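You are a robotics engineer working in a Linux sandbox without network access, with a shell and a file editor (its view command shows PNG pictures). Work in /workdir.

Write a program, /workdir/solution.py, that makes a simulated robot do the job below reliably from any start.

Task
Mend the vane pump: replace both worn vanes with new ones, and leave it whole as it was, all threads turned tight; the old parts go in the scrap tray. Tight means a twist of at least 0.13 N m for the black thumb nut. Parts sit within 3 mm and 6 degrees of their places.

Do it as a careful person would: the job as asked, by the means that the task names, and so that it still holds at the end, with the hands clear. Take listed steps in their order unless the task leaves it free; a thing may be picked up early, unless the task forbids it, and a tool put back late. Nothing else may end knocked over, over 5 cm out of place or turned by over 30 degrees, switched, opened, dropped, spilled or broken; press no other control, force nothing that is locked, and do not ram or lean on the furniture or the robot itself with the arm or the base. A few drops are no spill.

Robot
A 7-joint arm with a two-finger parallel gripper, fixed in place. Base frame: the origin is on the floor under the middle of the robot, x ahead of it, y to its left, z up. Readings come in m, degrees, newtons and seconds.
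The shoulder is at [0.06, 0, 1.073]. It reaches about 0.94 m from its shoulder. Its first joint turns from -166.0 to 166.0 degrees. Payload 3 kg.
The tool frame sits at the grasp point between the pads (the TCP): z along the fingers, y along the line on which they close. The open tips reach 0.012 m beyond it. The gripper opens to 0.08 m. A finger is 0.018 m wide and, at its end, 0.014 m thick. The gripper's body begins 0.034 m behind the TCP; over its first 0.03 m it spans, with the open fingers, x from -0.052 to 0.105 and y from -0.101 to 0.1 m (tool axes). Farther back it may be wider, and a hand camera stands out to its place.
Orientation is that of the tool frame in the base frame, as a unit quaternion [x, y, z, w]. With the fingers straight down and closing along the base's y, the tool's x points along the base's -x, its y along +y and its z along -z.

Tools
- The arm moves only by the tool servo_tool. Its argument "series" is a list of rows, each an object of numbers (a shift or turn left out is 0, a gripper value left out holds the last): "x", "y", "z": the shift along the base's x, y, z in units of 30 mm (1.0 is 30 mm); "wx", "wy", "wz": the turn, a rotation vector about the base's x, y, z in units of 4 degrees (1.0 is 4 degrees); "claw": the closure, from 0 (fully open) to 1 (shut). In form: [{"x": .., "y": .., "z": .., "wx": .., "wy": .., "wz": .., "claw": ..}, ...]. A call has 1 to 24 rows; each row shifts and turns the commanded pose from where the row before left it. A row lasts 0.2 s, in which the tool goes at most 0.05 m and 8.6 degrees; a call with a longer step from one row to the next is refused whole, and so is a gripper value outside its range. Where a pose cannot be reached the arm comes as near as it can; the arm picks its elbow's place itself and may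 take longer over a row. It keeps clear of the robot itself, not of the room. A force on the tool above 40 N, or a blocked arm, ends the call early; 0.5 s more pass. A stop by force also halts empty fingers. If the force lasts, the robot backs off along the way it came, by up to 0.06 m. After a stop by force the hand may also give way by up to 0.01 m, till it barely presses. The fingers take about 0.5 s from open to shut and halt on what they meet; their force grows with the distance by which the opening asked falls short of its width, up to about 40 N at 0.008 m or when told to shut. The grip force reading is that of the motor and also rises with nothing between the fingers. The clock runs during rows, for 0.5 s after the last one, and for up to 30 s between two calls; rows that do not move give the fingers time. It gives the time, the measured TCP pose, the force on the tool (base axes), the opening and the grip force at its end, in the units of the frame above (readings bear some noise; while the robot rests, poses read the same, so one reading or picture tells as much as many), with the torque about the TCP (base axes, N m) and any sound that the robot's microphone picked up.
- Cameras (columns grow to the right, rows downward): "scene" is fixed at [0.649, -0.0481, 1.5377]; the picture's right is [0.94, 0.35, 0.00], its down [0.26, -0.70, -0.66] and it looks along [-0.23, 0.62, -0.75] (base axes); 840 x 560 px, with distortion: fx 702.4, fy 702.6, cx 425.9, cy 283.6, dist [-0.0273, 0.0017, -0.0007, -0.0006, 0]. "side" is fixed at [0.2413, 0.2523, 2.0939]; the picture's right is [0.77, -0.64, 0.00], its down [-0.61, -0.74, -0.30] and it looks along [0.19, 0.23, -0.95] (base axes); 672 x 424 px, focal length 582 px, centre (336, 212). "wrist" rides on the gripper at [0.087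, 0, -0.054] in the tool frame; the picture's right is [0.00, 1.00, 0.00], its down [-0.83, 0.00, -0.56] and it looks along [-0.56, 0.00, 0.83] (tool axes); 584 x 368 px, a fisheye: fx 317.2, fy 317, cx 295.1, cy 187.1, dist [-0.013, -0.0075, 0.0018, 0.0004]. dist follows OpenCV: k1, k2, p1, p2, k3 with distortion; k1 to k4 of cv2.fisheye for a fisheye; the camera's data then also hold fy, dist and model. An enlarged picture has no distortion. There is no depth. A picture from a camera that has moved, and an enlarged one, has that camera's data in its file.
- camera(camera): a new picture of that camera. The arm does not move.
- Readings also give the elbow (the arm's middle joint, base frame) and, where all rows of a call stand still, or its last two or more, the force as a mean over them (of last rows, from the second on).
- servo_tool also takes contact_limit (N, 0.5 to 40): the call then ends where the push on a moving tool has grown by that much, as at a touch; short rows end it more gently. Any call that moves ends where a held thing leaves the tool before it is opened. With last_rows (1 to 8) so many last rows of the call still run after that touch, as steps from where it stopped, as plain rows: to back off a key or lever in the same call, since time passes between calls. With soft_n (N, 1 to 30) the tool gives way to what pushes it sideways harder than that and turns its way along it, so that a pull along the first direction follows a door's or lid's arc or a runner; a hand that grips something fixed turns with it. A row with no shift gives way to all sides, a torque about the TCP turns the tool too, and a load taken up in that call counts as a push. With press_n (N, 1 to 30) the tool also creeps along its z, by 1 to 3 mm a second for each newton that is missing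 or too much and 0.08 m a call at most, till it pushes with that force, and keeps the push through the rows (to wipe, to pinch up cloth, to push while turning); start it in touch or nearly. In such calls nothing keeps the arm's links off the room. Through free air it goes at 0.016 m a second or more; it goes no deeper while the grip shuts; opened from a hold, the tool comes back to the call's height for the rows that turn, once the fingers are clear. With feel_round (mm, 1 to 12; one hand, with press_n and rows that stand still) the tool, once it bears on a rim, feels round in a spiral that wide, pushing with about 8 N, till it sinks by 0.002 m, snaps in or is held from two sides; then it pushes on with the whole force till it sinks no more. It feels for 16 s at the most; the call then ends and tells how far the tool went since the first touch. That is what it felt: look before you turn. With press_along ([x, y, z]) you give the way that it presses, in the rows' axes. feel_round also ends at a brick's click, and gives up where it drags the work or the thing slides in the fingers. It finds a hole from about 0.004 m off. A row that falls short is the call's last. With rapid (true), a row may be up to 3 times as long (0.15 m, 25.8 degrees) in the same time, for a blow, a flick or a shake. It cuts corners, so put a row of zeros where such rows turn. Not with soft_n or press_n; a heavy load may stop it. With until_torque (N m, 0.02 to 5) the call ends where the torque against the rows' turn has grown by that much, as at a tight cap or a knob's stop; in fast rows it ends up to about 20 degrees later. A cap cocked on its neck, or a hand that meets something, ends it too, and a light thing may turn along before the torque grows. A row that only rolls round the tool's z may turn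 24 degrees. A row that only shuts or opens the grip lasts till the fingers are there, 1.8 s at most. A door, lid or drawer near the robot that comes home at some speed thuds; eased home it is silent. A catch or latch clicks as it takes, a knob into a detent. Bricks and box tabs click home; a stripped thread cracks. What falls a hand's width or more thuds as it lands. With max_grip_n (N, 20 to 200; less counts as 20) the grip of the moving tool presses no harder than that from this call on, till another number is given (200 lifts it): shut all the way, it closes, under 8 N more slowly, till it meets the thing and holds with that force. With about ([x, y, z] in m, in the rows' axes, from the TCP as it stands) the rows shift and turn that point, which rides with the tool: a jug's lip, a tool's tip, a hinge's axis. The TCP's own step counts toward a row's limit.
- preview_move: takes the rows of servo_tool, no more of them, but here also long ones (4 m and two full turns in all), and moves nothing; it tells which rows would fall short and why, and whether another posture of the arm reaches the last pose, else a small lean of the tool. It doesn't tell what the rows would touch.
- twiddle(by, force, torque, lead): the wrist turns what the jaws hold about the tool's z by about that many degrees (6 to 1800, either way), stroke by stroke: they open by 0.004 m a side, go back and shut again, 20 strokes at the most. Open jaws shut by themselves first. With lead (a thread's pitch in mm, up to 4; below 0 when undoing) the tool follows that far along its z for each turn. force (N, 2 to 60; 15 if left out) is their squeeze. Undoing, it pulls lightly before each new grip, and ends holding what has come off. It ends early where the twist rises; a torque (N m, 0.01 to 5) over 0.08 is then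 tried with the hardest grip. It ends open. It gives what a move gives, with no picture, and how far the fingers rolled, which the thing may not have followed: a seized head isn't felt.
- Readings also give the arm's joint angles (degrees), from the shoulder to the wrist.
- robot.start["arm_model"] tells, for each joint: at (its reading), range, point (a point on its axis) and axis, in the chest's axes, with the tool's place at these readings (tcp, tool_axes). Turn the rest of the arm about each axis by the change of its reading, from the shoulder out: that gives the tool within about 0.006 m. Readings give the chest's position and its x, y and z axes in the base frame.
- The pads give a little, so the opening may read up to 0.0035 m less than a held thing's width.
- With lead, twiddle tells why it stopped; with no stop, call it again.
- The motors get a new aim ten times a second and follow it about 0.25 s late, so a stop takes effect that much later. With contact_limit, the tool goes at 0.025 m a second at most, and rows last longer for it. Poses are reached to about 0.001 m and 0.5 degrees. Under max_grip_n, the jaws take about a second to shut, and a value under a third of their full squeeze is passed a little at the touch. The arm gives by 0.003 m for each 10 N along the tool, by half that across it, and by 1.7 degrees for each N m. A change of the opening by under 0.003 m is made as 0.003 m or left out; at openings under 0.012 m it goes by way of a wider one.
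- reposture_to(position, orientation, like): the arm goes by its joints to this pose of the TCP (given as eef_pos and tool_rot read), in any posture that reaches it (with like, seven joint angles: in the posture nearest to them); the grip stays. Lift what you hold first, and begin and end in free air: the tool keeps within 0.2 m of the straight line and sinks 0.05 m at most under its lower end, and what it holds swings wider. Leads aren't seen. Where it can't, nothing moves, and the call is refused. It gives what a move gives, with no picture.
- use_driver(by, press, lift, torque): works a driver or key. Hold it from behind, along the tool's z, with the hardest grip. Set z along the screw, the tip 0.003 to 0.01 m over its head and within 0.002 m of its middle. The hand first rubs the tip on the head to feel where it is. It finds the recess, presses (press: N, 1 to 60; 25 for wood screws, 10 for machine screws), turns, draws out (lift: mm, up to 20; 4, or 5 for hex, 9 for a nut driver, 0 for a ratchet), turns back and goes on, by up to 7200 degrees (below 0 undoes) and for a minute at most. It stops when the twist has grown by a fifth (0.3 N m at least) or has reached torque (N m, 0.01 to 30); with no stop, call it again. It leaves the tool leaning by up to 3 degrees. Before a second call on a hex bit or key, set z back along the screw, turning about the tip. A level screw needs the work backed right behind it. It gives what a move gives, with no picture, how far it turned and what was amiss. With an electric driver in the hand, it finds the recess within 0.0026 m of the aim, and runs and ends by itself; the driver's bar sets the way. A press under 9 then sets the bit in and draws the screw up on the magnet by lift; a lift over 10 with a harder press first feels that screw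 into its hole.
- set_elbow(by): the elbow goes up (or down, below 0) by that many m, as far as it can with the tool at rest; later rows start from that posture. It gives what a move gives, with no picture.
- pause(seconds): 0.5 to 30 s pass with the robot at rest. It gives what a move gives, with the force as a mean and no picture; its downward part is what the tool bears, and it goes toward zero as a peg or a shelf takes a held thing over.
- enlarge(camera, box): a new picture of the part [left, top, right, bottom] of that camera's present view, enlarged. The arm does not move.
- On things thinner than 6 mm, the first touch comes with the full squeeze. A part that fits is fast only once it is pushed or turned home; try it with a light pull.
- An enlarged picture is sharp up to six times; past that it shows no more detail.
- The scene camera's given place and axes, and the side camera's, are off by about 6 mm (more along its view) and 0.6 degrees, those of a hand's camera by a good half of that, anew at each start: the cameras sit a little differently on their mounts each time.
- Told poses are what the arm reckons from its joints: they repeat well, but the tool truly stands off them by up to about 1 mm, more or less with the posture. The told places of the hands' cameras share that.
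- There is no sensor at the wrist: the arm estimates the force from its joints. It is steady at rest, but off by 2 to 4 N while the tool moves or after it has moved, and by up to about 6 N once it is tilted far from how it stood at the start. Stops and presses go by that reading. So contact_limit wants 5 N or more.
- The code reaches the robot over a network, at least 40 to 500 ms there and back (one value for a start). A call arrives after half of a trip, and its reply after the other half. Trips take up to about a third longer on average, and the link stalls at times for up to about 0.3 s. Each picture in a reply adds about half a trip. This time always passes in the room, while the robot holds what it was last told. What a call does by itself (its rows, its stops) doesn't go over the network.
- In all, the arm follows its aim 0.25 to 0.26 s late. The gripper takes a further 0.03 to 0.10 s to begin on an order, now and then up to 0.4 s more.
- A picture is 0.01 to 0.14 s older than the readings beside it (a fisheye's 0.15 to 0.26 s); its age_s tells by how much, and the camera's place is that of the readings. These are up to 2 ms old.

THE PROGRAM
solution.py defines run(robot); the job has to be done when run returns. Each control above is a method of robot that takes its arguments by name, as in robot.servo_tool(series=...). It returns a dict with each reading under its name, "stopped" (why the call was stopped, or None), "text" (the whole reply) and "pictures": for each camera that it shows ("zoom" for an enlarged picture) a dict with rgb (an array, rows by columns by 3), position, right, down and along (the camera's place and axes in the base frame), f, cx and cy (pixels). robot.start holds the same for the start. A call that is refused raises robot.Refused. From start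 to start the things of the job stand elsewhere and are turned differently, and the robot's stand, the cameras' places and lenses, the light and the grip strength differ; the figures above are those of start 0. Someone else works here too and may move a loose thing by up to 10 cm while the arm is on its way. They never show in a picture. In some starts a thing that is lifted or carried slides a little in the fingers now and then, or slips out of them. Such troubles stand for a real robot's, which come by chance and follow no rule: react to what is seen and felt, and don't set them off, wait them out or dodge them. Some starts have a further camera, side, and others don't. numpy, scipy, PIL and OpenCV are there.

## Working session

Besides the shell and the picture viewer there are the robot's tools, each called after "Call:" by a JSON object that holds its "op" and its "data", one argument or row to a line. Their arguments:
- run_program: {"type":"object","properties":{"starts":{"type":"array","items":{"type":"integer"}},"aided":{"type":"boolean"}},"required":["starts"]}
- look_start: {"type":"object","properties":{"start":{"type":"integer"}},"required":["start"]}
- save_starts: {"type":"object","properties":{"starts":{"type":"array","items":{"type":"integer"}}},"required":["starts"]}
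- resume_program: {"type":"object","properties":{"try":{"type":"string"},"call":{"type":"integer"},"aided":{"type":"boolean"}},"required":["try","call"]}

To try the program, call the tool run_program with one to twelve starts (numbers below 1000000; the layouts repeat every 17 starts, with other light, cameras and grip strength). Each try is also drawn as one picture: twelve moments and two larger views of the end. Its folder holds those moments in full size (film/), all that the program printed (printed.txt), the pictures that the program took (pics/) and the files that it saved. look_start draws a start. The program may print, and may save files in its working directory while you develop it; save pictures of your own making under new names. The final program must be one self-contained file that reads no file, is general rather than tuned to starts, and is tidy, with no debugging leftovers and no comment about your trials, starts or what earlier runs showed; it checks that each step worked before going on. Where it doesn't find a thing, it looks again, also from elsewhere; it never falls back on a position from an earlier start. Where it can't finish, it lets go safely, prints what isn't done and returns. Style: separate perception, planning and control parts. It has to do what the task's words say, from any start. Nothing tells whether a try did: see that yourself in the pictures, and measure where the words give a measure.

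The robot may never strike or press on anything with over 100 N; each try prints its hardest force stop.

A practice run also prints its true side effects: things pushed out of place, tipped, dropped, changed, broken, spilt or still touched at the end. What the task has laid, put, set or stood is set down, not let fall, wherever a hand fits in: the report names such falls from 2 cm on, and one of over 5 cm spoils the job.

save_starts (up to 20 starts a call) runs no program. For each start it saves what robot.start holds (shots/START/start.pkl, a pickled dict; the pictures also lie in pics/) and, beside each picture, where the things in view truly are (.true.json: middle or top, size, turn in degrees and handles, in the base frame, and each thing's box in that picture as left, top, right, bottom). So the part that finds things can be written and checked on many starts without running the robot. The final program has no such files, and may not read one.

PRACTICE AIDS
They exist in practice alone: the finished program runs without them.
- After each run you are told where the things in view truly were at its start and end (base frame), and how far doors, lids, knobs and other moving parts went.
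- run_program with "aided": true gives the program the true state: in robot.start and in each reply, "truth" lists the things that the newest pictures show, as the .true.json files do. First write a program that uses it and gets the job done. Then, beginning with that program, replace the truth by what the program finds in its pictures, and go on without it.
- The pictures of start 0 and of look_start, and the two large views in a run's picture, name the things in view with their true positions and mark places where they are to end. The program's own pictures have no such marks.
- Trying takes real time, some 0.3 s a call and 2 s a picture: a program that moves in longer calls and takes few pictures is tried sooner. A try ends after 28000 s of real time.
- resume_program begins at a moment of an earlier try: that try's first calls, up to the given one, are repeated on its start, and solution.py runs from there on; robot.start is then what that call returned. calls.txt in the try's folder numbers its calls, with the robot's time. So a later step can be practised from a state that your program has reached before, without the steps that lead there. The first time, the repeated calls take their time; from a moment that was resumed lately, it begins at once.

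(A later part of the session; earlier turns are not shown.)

```bash
cd /workdir && cat src/50_planning.py src/60_control.py
```

```text
# ======================================================================================
# Planning: where the hand goes to look, to take a thing and to put it down
# ======================================================================================

Posture = namedtuple("Posture", "wrist reach twist bend roll")
Grasp = namedtuple("Grasp", "tool hold width opening back cost fitting")

ROLL_MIDDLE, MOST_LEAN = -45.0, 63.0
TRAVEL_MARGIN, TRAVEL_FLOOR = 9.0, 32.0
HALF_TURN = flat(0, 0, 0, 180)
HAND_SWEEP = np.vstack([HAND_BODY] + [both_fingers(gap)[::2] for gap in (0, 27, 54, FULL_OPENING)])


def angle_about(axis, a, b):
    return float(np.degrees(np.arctan2(axis @ np.cross(a, b), a @ b)))


def tool_rotation(up, yaw):
    """The tool's axes when its direction up points upwards and its x axis is turned towards yaw."""
    down = fingers_down((0, 0, 0), 0)[:3, :3]
    return turn(Z, yaw) @ swing(down @ up, Z) @ down


def pitched(degrees):
    """What is upwards, in the tool frame, when the hand leans so that its camera rises by that angle."""
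    return turn(Y, -degrees) @ -Z


def short(have, want):
    return np.maximum(want - have, 0.0)


def backed_off(tool, distance):
    return tool @ pose(-Z * distance)


class Planner:
    """Chooses poses that the arm reaches with ease and at which the hand is clear of the bench's things.

    With some variety, it doesn't always take the best choice, and so doesn't repeat one that has failed.
    """

    UPPER_ARM, FOREARM, FOREARM_KINK, HAND_LENGTH, WRIST_OFFSET = 326.6, 392.8, 12.1, 207.0, 88.0

    def __init__(self, bench, shoulder, variety=0.0):
        self.bench, self.shoulder, self.variety = bench, shoulder, variety

    def _luck(self, count=None):
        return self.variety * RANDOM.random(count)

    def posture(self, tool):
        """The wrist's place, its distance from the shoulder and its three joint angles, with the elbow up."""
        along = tool[:3, 2]
        flange = place(tool) - self.HAND_LENGTH * along
        forearm = unit(flange - self.shoulder)
        for _ in range(3):
            inwards = unit(along * (forearm @ along) - forearm)
            wrist = flange + self.WRIST_OFFSET * inwards
            line = wrist - self.shoulder
            reach = np.linalg.norm(line)
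            cosine = (self.FOREARM ** 2 + reach ** 2 - self.UPPER_ARM ** 2) / (2 * self.FOREARM * reach)
            hinge = unit(np.cross(Z, line))
            forearm = turn(hinge, np.degrees(np.arccos(min(cosine, 1.0))) + self.FOREARM_KINK) @ unit(line)
        roll = ROLL_MIDDLE + wrap(angle_about(along, inwards, tool[:3, 0]) - ROLL_MIDDLE)
        return Posture(wrist, reach, angle_about(forearm, hinge, unit(np.cross(forearm, along))),
                       angle_between(forearm, along), roll)

    def strain(self, tool):
        """How awkward a pose is for the arm; infinite where it is out of reach."""
        posture = self.posture(tool)
        excess = np.array([(posture.reach - 650) / 58, (abs(posture.twist) - 60) / 50, (28 - posture.bend) / 20,
                           (abs(posture.roll - ROLL_MIDDLE) - 100) / 52])
        return np.inf if excess.max() > 1 else float(np.sum(np.maximum(excess, 0) ** 2))

    def effort(self, tool):
        """The same for a pose near the bench, where a leaning hand counts against it."""
        lean = angle_between(tool[:3, 2], -Z)
        return self.strain(tool) + lean / 100 + (lean / 60) ** 4 if lean < MOST_LEAN else np.inf

    def within_reach(self, tool, reach=690.0):
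        """The pose, drawn towards the robot till the wrist is no further than that from the shoulder."""
        inwards = unit((self.shoulder - place(tool)) * [1, 1, 0])
        for _ in range(2):
            tool = shifted(tool, inwards * max(self.posture(tool).reach - reach, 0.0))
        return tool

    def yaw_for_roll(self, position, roll):
        return heading(position - self.shoulder) + 180.0 - roll

    def lift_needed(self, relief, tool, gap):
        """How far the hand would have to rise to stand just clear."""
        body = np.vstack([apply(tool, HAND_BODY), self.posture(tool).wrist + WRIST_BALL])
        return max(relief.depth(apply(tool, both_fingers(gap))) + 0.7, relief.depth(body, grown=True) + 1.5)

    @staticmethod
    def raised(relief, tool, load=NO_POINTS, margin=TRAVEL_MARGIN):
        """The pose, raised as far as it takes for the hand, however far open, and its load to move about freely."""
        points = apply(tool, np.vstack([HAND_SWEEP, load]))
        return shifted(tool, Z * max(0.0, relief.depth(points, grown=True) + margin, TRAVEL_FLOOR - points[:, 2].min()))

    def route(self, relief, start, target, load):
        """Poses that lead from start to target over all that stands between, no higher than needed."""
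        ends = []
        for tool in (start, target):
            lean = Rotation.from_matrix(swing(-Z, tool[:3, 2]))
            yaw = heading(lean.inv().apply(tool[:3, 0]))
            yaw += 360.0 * round((self.yaw_for_roll(place(tool), self.posture(tool).roll) - yaw) / 360.0)
            ends.append(np.array([*place(tool), *lean.as_rotvec(degrees=True), yaw]))
        middle = np.mean(ends, axis=0)
        if self.strain(self._waypoint(middle)) > 0.5:
            middle[3:6] = 0.0
        values = [ends[0]]
        for end in (middle, ends[1]):
            change = end - values[-1]
            count = 2 + int(max(np.linalg.norm(change[:2]) / 25, np.linalg.norm(change[3:]) / 8))
            values += list(np.linspace(values[-1], end, count)[1:])
        reach = max(690.0, self.posture(start).reach, self.posture(target).reach)
        poses = np.array([self.raised(relief, self.within_reach(self._waypoint(v), reach), load) for v in values])
        heights = np.pad(poses[:, 2, 3], 1)
        heights = np.max([heights[:-2], heights[1:-1], heights[2:]], axis=0)
        poses[:, 2, 3] = np.minimum(np.maximum.accumulate(heights), np.maximum.accumulate(heights[::-1])[::-1])
        return [poses[0], *poses, poses[-1], target]

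    @staticmethod
    def _waypoint(values):
        """The pose of a position, a lean (as a rotation vector) and a yaw."""
        return nudge(values[:6]) @ fingers_down((0, 0, 0), values[6])

    def viewpoints(self, relief, start, target, distance, count, load):
        """Poses near the present one from which the hand camera sees the target from different sides."""
        options = []
        for yaw, pitch in product(range(0, 360, 20), (0, -15, 15, -30, 30)):
            tool = pose(rotation=tool_rotation(pitched(pitch), yaw))
            sight = tool[:3, :3] @ CAMERA_AXIS
            tool = shifted(tool, target - distance * sight - tool[:3, :3] @ CAMERA_PLACE)
            strain = self.strain(tool)
            if np.isfinite(strain):
                rise = self.raised(relief, tool, load, 25.0)[2, 3] - tool[2, 3]
                hidden = relief.depth(target - np.arange(20.0, distance, 3.0)[:, None] * sight) > 0
                cost = strain + abs(pitch) / 25 + rise / 15 + 3 * hidden + self._luck()
                options.append((shifted(tool, Z * rise), sight, cost))
        chosen = []
        while options and len(chosen) < count:
            roll = self.posture(chosen[-1] if chosen else start).roll
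            tool, sight, _ = min(options, key=lambda o: o[2] + abs(self.posture(o[0]).roll - roll) / 90)
            chosen.append(tool)
            options = [option for option in options if angle_between(option[1], sight) > 35]
        return chosen

    def fitting_grasps(self, thing):
        """The grasps with which the thing can go straight to its place in the pump, best first."""
        frame, width = thing.kind.grip
        return self._grasps(thing, [(alike @ frame @ flip, width) for alike in thing.kind.alike
                                    for flip in (np.eye(4), HALF_TURN)], fitting=True)

    def any_grasps(self, thing):
        """All the ways of picking the thing up as it lies, best first."""
        frames = {}
        for (point, axis, width), alike, degrees in product(thing.kind.pinches, thing.kind.alike, range(0, 360, 4)):
            for closing in (axis, -axis):
                along = turn(axis, degrees) @ np.roll(axis, 1)
                frame = alike @ pose(point - 3.0 * along, np.column_stack([np.cross(closing, along), closing, along]))
                frames[tuple(np.round(frame, 2).ravel() + 0.0)] = frame, width
        grasps = self._grasps(thing, frames.values(), fitting=False) + self.fitting_grasps(thing)
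        return sorted(grasps, key=lambda grasp: grasp.cost)

    def grasp_choices(self, thing):
        """Lists of grasps: the neat ones first, then all."""
        if abs(thing.pose[2, 2]) > 0.99:
            yield self.fitting_grasps(thing)
        yield self.any_grasps(thing)

    def _grasps(self, thing, frames, fitting):
        around, with_thing = self.bench.relief(thing), self.bench.relief()
        shape, grasps = thing.kind.shape, []
        for frame, width in frames:
            tool = thing.pose @ frame
            cost = self.effort(tool) + (not fitting)
            for slack in (10.0, 5.0, 2.5) if np.isfinite(cost) else ():
                opening = min(width + 2 * slack, FULL_OPENING)
                gaps = (opening,) if fitting else (opening, width)
                lift = max(0.0, *(self.lift_needed(around, tool, gap) for gap in gaps))
                if lift > (2.5 if fitting else 14.0):
                    continue
                clear = shifted(tool, Z * lift)
                hold = inverse(clear) @ thing.pose
                area = min(np.sum(shape.distance(apply(inverse(hold), PAD + Y * side * (width / 2 - 0.7))) < 0)
                           for side in (-1, 1))
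                hand = apply(inverse(thing.pose) @ clear, np.vstack([both_fingers(opening), HAND_BODY]))
                hand = hand[np.linalg.norm(hand, axis=1) < shape.radius + 2]
                if area < 6 or (shape.distance(hand) < 1.0).any():
                    continue
                back = next((distance for distance in (0.0, 10.0, 20.0, 35.0)
                             if self.lift_needed(with_thing, backed_off(clear, distance), opening) < 0.1), None)
                if back is not None:
                    lever = np.hypot(hold[0, 3], hold[1, 3]) * shape.radius / 1000
                    cost += 2.5 / slack + 12.0 / area + lever + self._luck()
                    grasps.append(Grasp(clear, hold, width, opening, back, cost, fitting))
                    break
        return sorted(grasps, key=lambda grasp: grasp.cost)

    def to_seat(self, thing, seat):
        """The best grasp that takes the thing straight to its seat, and its pose there; None if there is none."""
        options = []
        for grasp, alike in product(self.fitting_grasps(thing), thing.kind.alike):
            tool = seat @ alike @ inverse(grasp.hold)
            outer = thing.kind.round or (place(tool) - place(seat))[0] * seat[0, 3] > -1
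            if tool[2, 2] < -0.9 and outer:
                options.append((grasp.cost + self.strain(tool) + abs(heading(tool[:3, 0])) / 90, grasp, seat @ alike))
        cost, grasp, goal = min(options, key=lambda option: option[0], default=(np.inf, None, None))
        return (grasp, goal) if np.isfinite(cost) else None

    def mat_spots(self, thing):
        """Roomy places on the mat within easy reach and off the ways that the vanes take, with their costs."""
        free = self.bench.mat & (self.bench.relief(thing).close == 0)
        spots = Relief.grid(10).reshape(-1, 3)
        room, to_edge = [cv2.distanceTransform(area.astype(np.uint8), cv2.DIST_L2, 5)[Relief.cells(spots)]
                         for area in (free, self.bench.mat)]
        room = room - max(thing.kind.shape.radius, thing.kind.grip[1] / 2 + 25)
        ways = np.vstack([np.linspace(np.zeros(3), place(other.pose), 20) for other in self.bench.others(thing)
                          if other.kind in (BASE, TRAY, RACK)])
        from_pump, from_robot, from_ways = [np.linalg.norm((spots[:, None] - points)[..., :2], axis=2).min(axis=1)
                                            for points in (0.0, self.shoulder, ways)]
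        costs = from_pump / 150 + short(from_pump, 170) / 10 + short(110, np.abs(from_robot - 600)) / 25
        costs += short(room, 15) / 10 + short(to_edge, 130 if thing.kind.round else 70) / 50
        costs += short(from_ways, 100) / 80 + self._luck(len(spots))
        chosen = []
        for i in np.argsort(np.where(room > 3, costs, np.inf))[:min(np.sum(room > 3), 400)]:
            if all(np.linalg.norm(spots[i] - spot) > 30 for spot, _ in chosen):
                chosen.append((spots[i], costs[i]))
        return chosen[:30]

    @staticmethod
    def disc_spots(thing):
        """Raised places for a new vane, at which the hand can lean further than on the mat."""
        places = [(0, -42), (0, 34), (25, 32), (-25, 32), (25, -38), (-25, -38)] if thing.kind is NEW_VANE else []
        return [(np.array([x, y, DISC_TOP]), 1.8) for x, y in places]

    @staticmethod
    def tray_spots(tray):
        return [(apply(tray.pose, (x, y, TRAY_FLOOR - 12)), np.hypot(abs(x) - 20, y) / 30)
                for x in (-35, -20, 0, 20, 35) for y in (-15, 0, 15)]

    def best_put(self, thing, options, spots, yaws=range(0, 360, 30)):
        """Of options (cost, grasp, upward direction in the tool frame), the cheapest that sets the thing on a spot.

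        Gives the grasp and the tool's pose there, or None.
        """
        relief, best, best_cost = self.bench.relief(thing), None, np.inf
        for option_cost, grasp, up in sorted(options, key=lambda option: option[0]):
            if option_cost + min((cost for _, cost in spots), default=np.inf) >= best_cost:
                break
            load = apply(grasp.hold, thing.kind.shape.skin[::7])
            lowest = (apply(grasp.hold, thing.kind.shape.hull) @ up).min()
            sunk = lowest - (np.vstack([HAND_BODY, both_fingers(grasp.opening)]) @ up).min()
            possible = [(spot, cost) for spot, cost in spots if sunk < spot[2] + 1.5]
            for yaw in yaws if possible and angle_between(up, -Z) < MOST_LEAN else ():
                rotation = tool_rotation(up, yaw)
                offset = (rotation @ place(grasp.hold)) * [1, 1, 0] + Z * lowest
                turn_cost = abs(wrap(yaw - heading(grasp.tool[:3, 0]))) / 180
                for spot, spot_cost in possible:
                    cost, tool = option_cost + turn_cost + spot_cost, pose(spot - offset, rotation)
                    if cost < best_cost:
                        cost += self.effort(tool)
                    if cost < best_cost and relief.depth(apply(tool, load), grown=True) < 1.0:
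                        lift = max(0.0, self.lift_needed(relief, tool, grasp.opening))
                        if lift < 2.5 and cost + lift / 2 < best_cost:
                            best, best_cost = (grasp, tool), cost + lift / 2
        return best

    def to_upright(self, thing, grasps):
        """A grasp and a pose that leave the thing upright; a round thing on its head may be laid on its side."""
        options = []
        for grasp in grasps:
            top = max((grasp.hold[:3, :3] @ alike[:3, 2] for alike in thing.kind.alike), key=lambda v: -v[2])
            tilt = angle_between(top, grasp.tool[2, :3])
            most = min(angle_between(top, -Z), tilt - 70 if thing.kind.round and tilt > 120 else thing.kind.steady)
            options += [(grasp.cost + left / 12, grasp, turn(unit(np.cross(top, -Z)), left) @ top)
                        for left in np.arange(0.0, most + 0.01, 3.0)]
        return self.best_put(thing, options, self.mat_spots(thing) + self.disc_spots(thing))

    def to_elsewhere(self, thing, grasps):
        """A grasp and a pose that move the thing as it lies, if possible to where it can be stood up."""
        options = [(grasp.cost, grasp, grasp.tool[2, :3] if thing.is_level() else -Z) for grasp in grasps[:12]]
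        spots, before = self.mat_spots(thing), thing.pose
        others = [spot for spot in self.disc_spots(thing)[:2] + spots[:12:3]
                  if np.linalg.norm(spot[0] - place(before)) > 25]
        for spot, yaw in product(others, RANDOM.permutation([0, 45, 90, 135])):
            plan = self.best_put(thing, options, [spot], (yaw, yaw + 180))
            if plan:
                thing.pose = plan[1] @ plan[0].hold
                hopeful = self.to_upright(thing, self.any_grasps(thing))
                thing.pose = before
                if hopeful:
                    return plan
        return self.best_put(thing, options, spots)

    def to_mat(self, thing):
        """The best way of moving the thing to a free place, or None."""
        for grasps in self.grasp_choices(thing):
            plan = self.to_upright(thing, grasps)
            if not plan and not all(grasp.fitting for grasp in grasps):
                plan = self.to_elsewhere(thing, grasps)
            if plan:
                return plan
        return None

    def to_open_ground(self, thing):
        """A pose in which the shut fingers rest on the thing, and a shift that draws it out; None if there is none."""
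        around, shape, middle = self.bench.relief(thing), thing.kind.shape, place(thing.pose)
        body = apply(thing.pose, shape.skin)
        alone, crowding = Relief.of(body), cv2.GaussianBlur(np.minimum(around.close, 25.0), (0, 0), 22)
        ways = []
        for degrees, distance in product(range(0, 360, 15), (18, 28, 40)):
            steps = np.arange(5.0, distance + 1, 2.5)[:, None] * turn(Z, degrees)[:, 0]
            moved = body[::9] + steps[:, None]
            blocked = np.mean(around.close[Relief.cells(moved)] > moved[..., 2] + 2.5, axis=1).max()
            ways.append((30 * blocked + crowding[Relief.cells(middle + steps[-1])] / 3 - distance / 60, steps))
        ways = sorted(((cost + self._luck(), steps) for cost, steps in ways), key=lambda way: way[0])[:15]
        presses = []
        for yaw, pitch, point in product(range(0, 360, 20), (0, 15, -15, 30, -30, 45),
                                         np.vstack([np.zeros(3), 0.65 * shape.spread_points[:8]])):
            rotation, spot = tool_rotation(pitched(pitch), yaw), apply(thing.pose, point)
            tool = pose(spot - rotation @ [-7.0 * np.sign(pitch), 0, 12], rotation)
            tool = shifted(tool, Z * alone.depth(apply(tool, both_fingers(0.0))))
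            aside = np.linalg.norm((spot - middle)[:2]) / shape.radius
            presses.append((self.effort(tool) + 2 * aside + self._luck(), tool))
        best, best_cost = None, np.inf
        for cost, tool in sorted(presses, key=lambda press: press[0]):
            if cost + ways[0][0] < best_cost and self.lift_needed(around, tool, 0.0) < -1.0:
                for way_cost, steps in ways:
                    if cost + way_cost < best_cost and all(self.lift_needed(around, shifted(tool, step), 0.0) < -1.0
                                                           for step in steps):
                        best, best_cost = (tool, steps[-1]), cost + way_cost
        return best

    def to_tray(self, thing, tray):
        """The best way of moving the thing into the tray, or None."""
        for grasps in self.grasp_choices(thing):
            narrow = [grasp._replace(opening=min(grasp.opening, grasp.width + 10)) for grasp in grasps]
            options = [(grasp.cost + abs(pitch) / 15, grasp, pitched(pitch))
                       for grasp in narrow for pitch in (0, -12, 12, -24, 24, 36)]
            plan = self.best_put(thing, options, self.tray_spots(tray))
            if plan:
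                return plan
        return None


# ======================================================================================
# Control: moving the arm, gripping and taking pictures
# ======================================================================================

class Trouble(Exception):
    """A step did not go as planned."""


class Arm:
    """The robot's tools, in terms of poses in the work frame."""

    STILL = {"x": 0.0}

    def __init__(self, robot):
        self.robot = robot
        self.origin, self.camera_error = np.eye(4), np.eye(4)
        self.lens = robot.start["pictures"]["wrist"]
        self.width_held = None
        self._read(robot.start)

    def _read(self, reply):
        self.reply = reply
        tool = pose(1000.0 * np.array(reply["eef_pos"]), Rotation.from_quat(reply["tool_rot"]).as_matrix())
        self.tool, self.gap = inverse(self.origin) @ tool, 1000.0 * reply["finger_gap"]
        self.joints = np.array(reply["joint angles"])

    def _call(self, tool, **arguments):
        try:
            return getattr(self.robot, tool)(**arguments)
        except self.robot.Refused as refusal:
            raise Trouble(f"the robot refused a call ({refusal})") from refusal

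    @property
    def shoulder(self):
        offset = np.array(self.robot.start["arm_model"]["point"][1]) @ np.array(self.robot.start["chest axes"])
        return apply(inverse(self.origin), 1000.0 * (np.array(self.robot.start["chest position"]) + offset))

    def move_origin(self, frame):
        self.origin = self.origin @ frame
        self._read(self.reply)

    def row(self, shift=(0, 0, 0), rotation=(0, 0, 0)):
        values = np.concatenate([self.origin[:3, :3] @ shift / 30.0, self.origin[:3, :3] @ rotation / 4.0])
        return dict(zip(("x", "y", "z", "wx", "wy", "wz"), map(float, values)))

    def rows(self, start, target, step):
        shift, rotation = difference(target, start)
        count = 1 + int(max(np.linalg.norm(shift) / step, np.linalg.norm(rotation) / 8.4))
        return [self.row(shift / count, rotation / count)] * count

    @staticmethod
    def claw(gap):
        return {"claw": float(1.0 - gap / FULL_OPENING)}

    def servo(self, rows, **options):
        """Runs the rows and tells why they were stopped, if they were. A lost load is a trouble."""
        for first in range(0, len(rows), 24):
            self._read(self._call("servo_tool", series=rows[first:first + 24], **options))
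            stopped = self.reply["stopped"]
            if self.width_held and ("left the tool" in (stopped or "") or not self.holds(self.width_held)):
                self.width_held = None
                raise Trouble("it slipped out of the fingers")
            if stopped:
                return stopped
        return None

    def is_twisted(self):
        """Whether the elbow has wandered to one side."""
        return abs(self.joints[2]) > 25 or abs(self.joints[4]) > 70

    def holds(self, width):
        return max(width - 5.0, 0.4 * width) < self.gap < width + 3.0

    def error(self, target):
        return [np.linalg.norm(part) for part in difference(target, self.tool)]

    def follow(self, poses, gap=None):
        """Moves through free air along the poses."""
        rows = [row for start, end in zip([self.tool, *poses], poses) for row in self.rows(start, end, 30.0)]
        if gap is not None and abs(gap - self.gap) > 1:
            risen = len(self.rows(self.tool, poses[0], 30.0))
            rows.insert(risen + 1, self.claw(gap))
        stopped = self.servo(rows + [self.STILL])
        if stopped or max(self.error(poses[-1])) > 5:
            raise Trouble(f"the arm did not get there ({stopped or 'out of reach'})")

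    def settle(self, target):
        """Takes out what is left of the error after a move."""
        for _ in range(3):
            shift, rotation = difference(target, self.tool)
            if np.abs(shift).max() < 0.8 and np.linalg.norm(rotation) < 0.6:
                break
            self.servo(self.rows(np.eye(4), nudge(0.75 * np.concatenate([shift, rotation])), 30.0))

    def feel_to(self, target, limit, step=4.0):
        """Moves straight towards the target till something pushes back; tells whether something did."""
        return bool(self.servo(self.rows(self.tool, target, step), contact_limit=limit))

    def feel_round(self, width, force):
        self.servo([self.STILL] * 4, press_n=force, feel_round=width)

    def grip(self, force):
        self.servo([self.claw(0)] + [self.STILL] * 2, max_grip_n=force)

    def open(self, gap):
        self.width_held = None
        self.servo([self.claw(gap), self.STILL])

    def roll_rows(self, degrees, rise=0.0):
        count = int(np.ceil(abs(degrees) / 24.0))
        return [self.row(Z * rise / count, Z * degrees / count)] * count

    def twist(self, degrees, count):
        """The mean torque about the vertical over so many small turns."""
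        torques = []
        for _ in range(count):
            if self.servo(self.roll_rows(degrees)):
                raise Trouble("the hand was stopped while it turned")
            torques.append(self.reply["ft_torque"][2])
        return float(np.mean(torques))

    def reposture(self, target, posture):
        """Goes to the pose with the elbow up."""
        tool = self.origin @ target
        azimuth = heading(self.origin[:3, :3] @ (posture.wrist - self.shoulder))
        self._read(self._call("reposture_to", position=(place(tool) / 1000.0).tolist(),
                              orientation=Rotation.from_matrix(tool[:3, :3]).as_quat().tolist(),
                              like=[azimuth, 30.0, 0.0, 100.0, posture.twist, posture.bend, posture.roll]))

    def fixed_view(self, camera):
        picture = self._call("camera", camera=camera)["pictures"][camera]
        return View(picture, inverse(self.origin) @ camera_pose(picture))

    def view(self, target=None, radius=None):
        """A picture from the hand camera: of the ball of that radius around the target, or of all that it sees."""
        size = np.array(self.lens["rgb"].shape[1::-1])
        low, high = np.zeros(2), size
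        if target is not None:
            sight = apply(inverse(self.tool), target) - CAMERA_PLACE
            aside = unit(np.array([sight @ Y, sight @ np.cross(CAMERA_AXIS, Y)]))
            middle = aside * self.lens["f"] * np.radians(angle_between(sight, CAMERA_AXIS))
            half = np.clip(self.lens["f"] * radius / np.linalg.norm(sight), 60, size.min() / 2)
            middle = np.clip(middle + [self.lens["cx"], self.lens["cy"]], half, size - half)
            low, high = middle - half, middle + half
        picture = self._call("enlarge", camera="wrist", box=[int(v) for v in (*low, *high)])["pictures"]["zoom"]
        view = View(picture, inverse(self.origin) @ camera_pose(picture) @ self.camera_error)
        view.fingers = apply(self.tool, both_fingers(self.gap, FINGER_SKIN))
        return view
```

```bash
cd /workdir && cat src/70_job.py
```

```text
# ======================================================================================
# Skills: looking, carrying and turning, each with its checks
# ======================================================================================

class Worker:
    """Puts perception, planning and control together."""

    SURE_SCORE, FAIR_SCORE = 0.6, 0.42
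    GRIP_FORCE, NUT_GRIP_FORCE, HARDEST_GRIP = 30, 25, 200
    STROKE, NUT_OPENING, PITCH = 264.0, 32.0, 1.0

    def __init__(self, robot):
        self.arm, self.bench = Arm(robot), Bench()
        self.thing = self.grasp = None
        self.variety = 0.0

    @property
    def planner(self):
        return Planner(self.bench, self.arm.shoulder, self.variety)

    @property
    def load(self):
        return apply(self.grasp.hold, self.thing.kind.shape.skin[::7]) if self.thing else NO_POINTS

    # ---- Moving about

    def hover(self, tool):
        return self.planner.raised(self.bench.relief(self.thing), tool, self.load)

    def travel(self, target, gap=None):
        self.arm.follow(self.planner.route(self.bench.relief(self.thing), self.arm.tool, target, self.load), gap)

    def rise(self):
        """Lifts the hand straight up till it is clear; tells whether it got there."""
        return not self.arm.feel_to(self.hover(shifted(self.arm.tool, 5 * Z)), 20, 5.0)

    def above_pump(self, height, roll=ROLL_MIDDLE):
        return fingers_down(height * Z, self.planner.yaw_for_roll(np.zeros(3), roll))

    def withdraw(self):
        """Takes the hand up from the bench and brings it high above the pump, with the elbow up."""
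        arm, target = self.arm, self.above_pump(260.0)
        try:
            high = shifted(arm.tool, Z * max(0.0, 260.0 - arm.tool[2, 3]))
            arm.follow([self.planner.within_reach(high, 670.0)])
            arm.reposture(target, self.planner.posture(target))
        except Trouble as trouble:
            print(f"Trouble while drawing back: {trouble}.")

    # ---- Looking

    def distant_views(self):
        """Views of the whole bench: those of the start, then new ones with the arm swung aside."""
        arm = self.arm
        for name, picture in arm.robot.start["pictures"].items():
            if name != "wrist":
                yield View(picture, inverse(arm.origin) @ camera_pose(picture))
        for degrees in (-25, -25, 75):
            pivot, tool = pose(arm.shoulder), shifted(arm.tool, Z * (arm.shoulder - place(arm.tool))[2])
            arm.follow([pivot @ flat(0, 0, 0, degrees * share) @ inverse(pivot) @ tool for share in (0, 0.3, 0.6, 1)])
            yield arm.fixed_view("scene")
            yield arm.view()

    def find_pump(self):
        """Sets the work frame on the pump and calibrates the hand camera on it."""
        arm = self.arm
        for view in self.distant_views():
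            guess, value = spot_pump(view, arm.shoulder[2] + np.arange(-520, -120, 20))
            if value < self.FAIR_SCORE:
                continue
            arm.move_origin(guess)
            self.travel(self.above_pump(max(arm.tool[2, 3], 280.0), 90), FULL_OPENING)
            views = []
            for roll, aside in ((90, 40), (0, -40), (-90, 40), (-180, -40)):
                self.travel(shifted(self.above_pump(150.0, roll), aside * X))
                views.append(arm.view(25 * Z, 105))
            pump, error = calibrate(views, np.eye(4))
            for view in views:
                view.frame = view.frame @ error
            if min(score(WHOLE_PUMP, [view], pump) for view in views) > self.SURE_SCORE:
                arm.move_origin(pump)
                excess = self.feel_baffle_height()
                arm.move_origin(pose(excess * Z))
                arm.camera_error = error @ pose(excess * views[0].frame[2, :3])
                return
        raise Trouble("the pump is not to be seen")

    def feel_baffle_height(self):
        """How much higher than expected the shut fingertips meet the baffle's top."""
        touching = BAFFLE_Z + 7 + 12
        self.travel(self.above_pump(touching + 22), 0.0)
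        heights = [np.inf]
        while self.arm.feel_to(self.above_pump(touching - 14), 6, 2.0) and len(heights) < 5:
            heights.append(self.arm.tool[2, 3])
            self.arm.follow([self.above_pump(heights[-1] + 4)])
            if abs(heights[-1] - heights[-2]) < 0.6:
                self.arm.follow([self.above_pump(touching + 30)])
                return np.mean(heights[-2:]) - touching
        raise Trouble("the baffle's top is not to be felt")

    def survey(self):
        """Three wide views of the bench from high up."""
        views, shoulder = [], self.arm.shoulder * [1, 1, 0]
        for degrees in (-22, 0, 22):
            spot = shoulder + turn(Z, degrees) @ (50 * unit(shoulder) - shoulder) + 290 * Z
            self.travel(pose(spot, tool_rotation(pitched(15), self.planner.yaw_for_roll(spot, 0))), FULL_OPENING)
            views.append(self.arm.view())
        return views

    def look(self, target, radius):
        """Views of a place from two sides."""
        views, relief = [], self.bench.relief(self.thing)
        for tool in self.planner.viewpoints(relief, self.arm.tool, target, max(150, 2 * radius), 2, self.load):
            self.travel(tool, None if self.thing else FULL_OPENING)
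            views.append(self.arm.view(target, radius))
        return views

    def ready_for(self, thing, views):
        """Tells the views what may hide the thing."""
        surface = self.bench.surface(thing)
        for view in views:
            view.hide_behind(np.vstack([surface, view.fingers]))
        return views

    def inspect(self, thing, guess):
        """The thing's pose near a guess, and its score, from a close look."""
        views = self.ready_for(thing, self.look(place(guess), thing.kind.shape.radius + 25))
        if not views:
            return guess, 0.0
        best = self.bench.fit(thing, views, guess)
        if best[1] < self.SURE_SCORE + 0.1:
            found = self.bench.search(thing, views, place(guess), 25, 2, [guess, best[0]])
            best = max([best, *found], key=lambda pair: pair[1])
        return best

    def guesses(self, thing, views):
        """Poses at which the thing may be: where it was, then ever further afield."""
        def seen_in(zone_views, centre, radius):
            found = self.bench.search(thing, self.ready_for(thing, zone_views), centre, radius, 2) if zone_views else []
            return [frame for frame, value in found if value > 0.3]

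        if views:
            yield from seen_in(views, np.zeros(3), 420)
        last = np.zeros(3) if thing.pose is None else place(thing.pose) * [1, 1, 0]
        if thing.pose is not None:
            if self.bench.plausibility(thing, thing.pose) > 0.7:
                yield thing.pose
            yield from seen_in(self.look(last + 20 * Z, 135), last, 135)
        zones = [np.array([x, y, 0.0]) for x in (-300, -100, 100, 300) for y in (-130, 70)]
        for centre in sorted(zones, key=lambda zone: np.linalg.norm(zone - last)):
            yield from seen_in(self.look(centre, 135), centre, 135)

    def locate(self, thing, views=()):
        """Makes sure of where the thing is."""
        if thing.sure:
            return
        best, best_score = None, 0.0
        for looks, guess in enumerate(self.guesses(thing, views)):
            frame, value = self.inspect(thing, guess)
            if value > best_score:
                best, best_score = frame, value
            if best_score > max(self.SURE_SCORE - 0.05 * looks, self.FAIR_SCORE):
                break
        if best_score < self.FAIR_SCORE:
            raise Trouble(f"the {thing.kind.name} is not to be seen")
        thing.pose, thing.sure = best, True

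    # ---- Carrying

    def pick(self, thing, grasp):
        arm, before = self.arm, backed_off(grasp.tool, grasp.back)
        hover = self.hover(before)
        self.travel(hover, grasp.opening)
        arm.settle(hover)
        thing.sure = False
        touched = (grasp.back > 0 and arm.feel_to(before, 8)) or arm.feel_to(grasp.tool, 8)
        if touched and arm.error(grasp.tool)[0] > 3:
            raise Trouble("something is in the way of the fingers")
        if not touched:
            arm.settle(grasp.tool)
        off = place(inverse(arm.tool) @ grasp.tool) * [1, 0, 1]
        arm.grip(self.GRIP_FORCE)
        if not arm.holds(grasp.width):
            arm.open(grasp.opening)
            raise Trouble("the fingers missed it")
        self.thing, self.grasp, arm.width_held = thing, grasp._replace(hold=shifted(grasp.hold, off)), grasp.width
        start = arm.tool
        if not self.rise():
            arm.feel_to(start, 8)
            self.release()
            raise Trouble("it does not come free")

    def release(self):
        thing, grasp = self.thing, self.grasp
        thing.pose, self.thing, self.grasp = self.arm.tool @ grasp.hold, None, None
        self.arm.open(grasp.opening)
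        self.rise()

    def put(self, tool):
        """Sets the held thing down where the tool's pose brings it."""
        arm = self.arm
        self.travel(self.hover(tool))
        if not arm.feel_to(shifted(tool, 6 * Z), 7):
            arm.feel_to(shifted(tool, -6 * Z), 6, 2.0)
        if arm.tool[2, 3] > tool[2, 3] + 2:
            arm.follow([shifted(arm.tool, 3 * Z)])
            arm.feel_to(shifted(tool, -6 * Z), 8, 2.0)
        if arm.tool[2, 3] > tool[2, 3] + 10:
            self.bench.mat[Relief.cells(apply(tool, self.load))] = False
            raise Trouble("something lies where it was to be put")
        self.release()

    def drag(self, thing, tool, shift):
        """Presses the shut fingertips lightly on the thing and slides it along."""
        arm, hover = self.arm, self.hover(tool)
        self.travel(hover, 0.0)
        arm.settle(hover)
        thing.sure = False
        if arm.feel_to(shifted(tool, 7 * Z), 8):
            raise Trouble("something is in the way of the fingers")
        arm.feel_to(shifted(tool, -4 * Z), 6, 2.0)
        start = arm.tool
        pressed = shifted(start, -1.5 * Z)
        arm.servo(arm.rows(start, pressed, 2.0) + arm.rows(pressed, shifted(pressed, shift), 4.0), contact_limit=22)
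        thing.pose = shifted(thing.pose, (place(arm.tool) - place(start)) * [1, 1, 0])
        self.rise()

    def insert(self, goal):
        """Lowers the held thing on to its studs or into its slot, feeling round wherever it catches."""
        arm, light = self.arm, self.thing.kind.shape.radius < 20
        target = goal @ inverse(self.grasp.hold)
        hover = self.hover(target)
        self.travel(hover)
        arm.settle(hover)

        def height():
            return arm.tool[2, 3] - target[2, 3]

        for width in (2, 3, 3, 4, 5):
            arm.feel_to(shifted(arm.tool, -Z * (height() + 2.5)), *((6, 2.0) if light else (8, 3.0)))
            caught = height()
            if caught < 1.5:
                break
            arm.feel_round(width, 6 if light else 8)
            if height() < 1.5 or (caught < 4.5 and height() > caught - 0.5):
                break
        if height() > 4.5:
            raise Trouble("it does not go in")
        self.release()

    def recover(self):
        """Gets the hand empty and clear after a trouble, setting down what it still holds."""
        arm = self.arm
        for attempt in range(6):
            try:
                if not self.thing:
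                    self.rise()
                elif not arm.width_held:
                    self.release()
                elif attempt < 4:
                    self.rise()
                    self.thing.pose, grasps = arm.tool @ self.grasp.hold, [self.grasp._replace(tool=arm.tool)]
                    plan = self.planner.to_upright(self.thing, grasps) or self.planner.to_elsewhere(self.thing, grasps)
                    if not plan:
                        continue
                    self.put(plan[1])
                else:
                    arm.feel_to(shifted(arm.tool, -Z * arm.tool[2, 3]), 8)
                    self.release()
                return
            except Trouble as trouble:
                print(f"Trouble while letting go: {trouble}.")

    # ---- Turning a nut

    def stroke_start(self, nut, way):
        """Brings the open fingers round the nut, with the wrist wound back for a stroke that way (1 undoes)."""
        spot = np.array([np.sign(nut.pose[0, 3]) * STUD_X, 0.0, NUT_Z + (15.0 if way > 0 else 16.2)])
        start = fingers_down(spot, self.planner.yaw_for_roll(spot, ROLL_MIDDLE + way * self.STROKE / 2))
        hover = self.hover(start)
        self.travel(hover, self.NUT_OPENING + 4)
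        self.arm.settle(hover)
        nut.sure = False
        if self.arm.feel_to(start, 8):
            raise Trouble("something is in the way of the fingers")
        self.arm.settle(start)
        return start

    def strokes(self, start, turns):
        """Turns the nut between the fingers by at least so many turns (above 0 undoes), following its thread."""
        arm, way = self.arm, np.sign(turns)
        for stroke in range(int(np.ceil(abs(turns) * 360 / self.STROKE))):
            press = 1.2 if way < 0 and stroke < 2 else 0.0
            force = self.HARDEST_GRIP if way > 0 and stroke == 0 else self.NUT_GRIP_FORCE
            lead = way * self.PITCH * self.STROKE / 360
            forth = arm.rows(arm.tool, start, 30.0) + [arm.claw(0), arm.row(-press * Z)]
            stopped = arm.servo(forth + arm.roll_rows(way * self.STROKE, lead), max_grip_n=force)
            held = arm.holds(NUT.grip[1])
            if stopped or not held:
                arm.open(self.NUT_OPENING)
                raise Trouble(stopped or "the nut is not between the fingers")
            if arm.servo([arm.claw(self.NUT_OPENING)] + arm.roll_rows(-way * self.STROKE, press - lead)):
                raise Trouble("the hand was stopped while it turned")

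    def tighten(self, start):
        """Turns the nut on with the hardest grip, in which it slips once tight; gives the torque that this takes."""
        arm, degrees, count = self.arm, -6.0, 12
        arm.settle(start)
        idle = arm.twist(degrees, count)
        arm.servo(arm.roll_rows(-degrees * (count + 4)))
        arm.grip(self.HARDEST_GRIP)
        arm.twist(4 * degrees, 1)
        loaded = arm.twist(degrees, count)
        arm.open(self.NUT_OPENING)
        return loaded - idle


# ======================================================================================
# The job: a list of steps, each repeated till its result is seen
# ======================================================================================

class Job(Worker):
    """Each step looks at how things stand, and either finds its work done (True) or takes it further."""

    ROUNDS = 20
    NUT_TRAVEL, TIGHT, VANE_X = 6.3, 0.15, 12.85
    PLAY = (3, 3, 2)

    def __init__(self, robot):
        super().__init__(robot)
        self.nut_seats = [flat(side * STUD_X, 0, NUT_Z) for side in (1, -1)]
        self.vane_seats = [flat(side * self.VANE_X, ROTOR_Y, VANE_Z) for side in (1, -1)]
        self.part_seats = [pose(height * Z) for height in (RING_Z, COVER_Z, BAFFLE_Z)]
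        self.nuts = [Thing(NUT, seat) for seat in self.nut_seats]
        self.worn = [Thing(WORN_VANE, seat, sure=False) for seat in self.vane_seats]
        self.parts = [Thing(kind, seat) for kind, seat in zip((RING, COVER, BAFFLE), self.part_seats)]
        self.tray, self.rack, self.new = Thing(TRAY), Thing(RACK), [Thing(NEW_VANE), Thing(NEW_VANE)]
        self.torques = {}

    def steps(self):
        yield "find the pump", self.meet_pump, ()
        yield "find the scrap tray and the new vanes", self.take_stock, ()
        for nut, seat in zip(self.nuts, self.nut_seats):
            yield "take a thumb nut off", self.take_off_nut, (nut, seat)
        for part in reversed(self.parts):
            yield f"take the {part.kind.name} off", self.take_off, (part,)
        for vane, seat in zip(self.worn, self.vane_seats):
            yield "put a worn vane in the scrap tray", self.scrap, (vane, seat)
        for vane, seat in zip(self.new, self.vane_seats):
            yield "put a new vane in the rotor", self.fit_vane, (vane, seat)
        for part, seat in zip(self.parts, self.part_seats):
            yield f"put the {part.kind.name} back", self.fit_ring if part.kind is RING else self.fit, (part, seat)
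        for nut, seat in zip(self.nuts, self.nut_seats):
            yield "screw a thumb nut on tight", self.screw_on, (nut, seat)
        for vane, seat in zip(self.worn, self.vane_seats):
            yield "see that a worn vane is still in the scrap tray", self.check_scrap, (vane, seat)
        yield "see that the pump is whole", self.check_pump, ()

    def run(self):
        steps = list(self.steps())
        while steps and self.achieve(*steps[0]):
            steps.pop(0)
        if self.bench.things:
            self.achieve("take the hand away", self.stand_clear, ())
        print("Not done: " + "; ".join(name for name, _, _ in steps) + "." if steps else "The pump is mended.")

    def achieve(self, name, step, arguments):
        upset = False
        for attempt in range(self.ROUNDS):
            self.variety = min(0.3 * max(attempt - 2, 0), 1.5)
            if self.bench.things and not self.thing and (upset or self.arm.is_twisted()):
                self.withdraw()
            try:
                upset = False
                if step(*arguments):
                    return True
            except Trouble as trouble:
                print(f"Trouble in the step '{name}': {trouble}.")
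                upset = True
                self.recover()
        return False

    def stand_clear(self):
        self.travel(self.above_pump(220.0))
        return True

    def meet_pump(self):
        self.find_pump()
        self.bench.things = [Thing(BASE, np.eye(4)), self.tray, self.rack]
        self.bench.things += self.nuts + self.parts + self.worn + self.new
        return True

    def take_stock(self):
        views = self.survey()
        self.bench.map_ground(self.ready_for(None, views), self.arm.shoulder)
        self.locate(self.tray, views)
        self.locate(self.rack, views)
        self.bench.map_ground(self.ready_for(None, views), self.arm.shoulder)
        close = self.look(place(self.rack.pose), RACK.shape.radius + 15)
        for vane in self.new:
            found = self.bench.search(vane, self.ready_for(vane, close), place(self.rack.pose), 50, 1)
            vane.pose = found[0][0] if found and found[0][1] > self.FAIR_SCORE else self.rack.pose
        return True

    def move_to_mat(self, thing, others_too=True):
        """Moves the thing to a free place. If it can't be taken as it lies, makes room around it."""
        plan = self.planner.to_mat(thing)
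        if plan:
            self.pick(thing, plan[0])
            self.put(plan[1])
            return
        plan = self.planner.to_open_ground(thing)
        crowding = [other for other in self.bench.neighbours(thing) if others_too and not self.is_fitted(other)]
        thing.sure = False
        if crowding and (not plan or self.variety > 1):
            crowding[0].sure = False
            self.locate(crowding[0])
            self.move_to_mat(crowding[0], False)
        elif plan:
            self.drag(thing, *plan)
        else:
            raise Trouble(f"the {thing.kind.name} cannot be taken as it lies")

    def is_fitted(self, thing):
        seats = self.nut_seats + self.vane_seats + self.part_seats
        return any(thing.is_at(seat, (7, 3, self.NUT_TRAVEL + 2), 8) for seat in seats)

    def take_off(self, thing):
        self.locate(thing)
        if self.bench.is_on_another(thing):
            self.move_to_mat(thing)
        thing.sure = False
        return not self.bench.is_on_another(thing)

    def take_off_nut(self, nut, seat):
        self.locate(nut)
        if nut.is_at(seat, [3, 3, self.NUT_TRAVEL + 2], 10):
            turns = (NUT_Z + self.NUT_TRAVEL - nut.pose[2, 3]) / self.PITCH
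            self.strokes(self.stroke_start(nut, 1), max(turns, 0) + 0.8)
            nut.pose, nut.sure = shifted(seat, self.NUT_TRAVEL * Z), True
            self.rise()
        return self.take_off(nut)

    def in_tray(self, vane):
        points = apply(inverse(self.tray.pose) @ vane.pose, vane.kind.shape.hull)
        return (np.abs(points[:, :2]) < [64, 49]).all() and points[:, 2].min() < 0

    def scrap(self, vane, seat):
        self.locate(vane)
        if vane.is_at(seat):
            vane.pose = seat
        self.tray.sure = False
        self.locate(self.tray)
        if self.in_tray(vane):
            return True
        plan = self.planner.to_tray(vane, self.tray)
        if plan:
            self.pick(vane, plan[0])
            self.put(plan[1])
        else:
            self.move_to_mat(vane)
        return False

    def check_scrap(self, vane, seat):
        vane.sure = False
        return self.scrap(vane, seat)

    def fit(self, thing, seat, play=PLAY):
        self.locate(thing)
        if thing.is_at(seat, play, 5):
            thing.pose = seat
            return True
        plan = self.planner.to_seat(thing, seat)
        if plan:
            self.pick(thing, plan[0])
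            self.insert(plan[1])
        else:
            self.move_to_mat(thing)
        return False

    def fit_vane(self, vane, seat):
        return self.fit(vane, shifted(seat, 1.3 * np.sign(seat[0, 3]) * X), (7, 2, 2.5))

    def fit_ring(self, ring, seat):
        """The ring only goes over vanes that stand in the rotor and are pushed home."""
        if not self.bench.is_on_another(ring):
            if not all(self.fit_vane(*pair) for pair in zip(self.new, self.vane_seats)) or not self.close_vanes():
                return False
        return self.fit(ring, seat)

    def close_vanes(self):
        """Pinches both vanes towards the shaft, so that the ring goes over them."""
        arm = self.arm
        for vane in self.new:
            vane.sure = False
        tool = min((fingers_down((0, ROTOR_Y - 4.5, 43), yaw) for yaw in (-90, 90)), key=self.planner.strain)
        self.travel(self.hover(tool), 64.0)
        if arm.feel_to(tool, 8):
            raise Trouble("something is in the way of the fingers")
        arm.grip(20)
        span = arm.gap
        arm.open(56.0)
        self.rise()
        for vane, seat in zip(self.new, self.vane_seats):
            vane.pose = seat
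        return 40.5 < span < 43.8

    def screw_on(self, nut, seat):
        self.locate(nut)
        if not nut.is_at(seat, [3, 3, self.NUT_TRAVEL + 2], 8):
            self.fit(nut, shifted(seat, self.NUT_TRAVEL * Z))
            return False
        left = nut.pose[2, 3] - NUT_Z
        if left < 1.0 and self.torques.get(nut, 0) > self.TIGHT:
            nut.pose = seat
            return True
        if left > 3.0 and self.torques.pop(nut, None) is not None:
            print("A thumb nut does not go down its thread, so it is started afresh.")
            return not self.take_off_nut(nut, seat)
        start = self.stroke_start(nut, -1)
        self.strokes(start, -(max(left, 0) / self.PITCH + 1.2))
        self.torques[nut] = self.tighten(start)
        print(f"A thumb nut takes {self.torques[nut]:.2f} N m.")
        nut.pose = seat
        self.rise()
        return False

    def check_pump(self):
        views = self.look(30 * Z, 100)
        return bool(views) and score(WHOLE_PUMP, views, refine(WHOLE_PUMP, views, np.eye(4), [1] * 6)) > self.SURE_SCORE


def run(robot):
    Job(robot).run()
```

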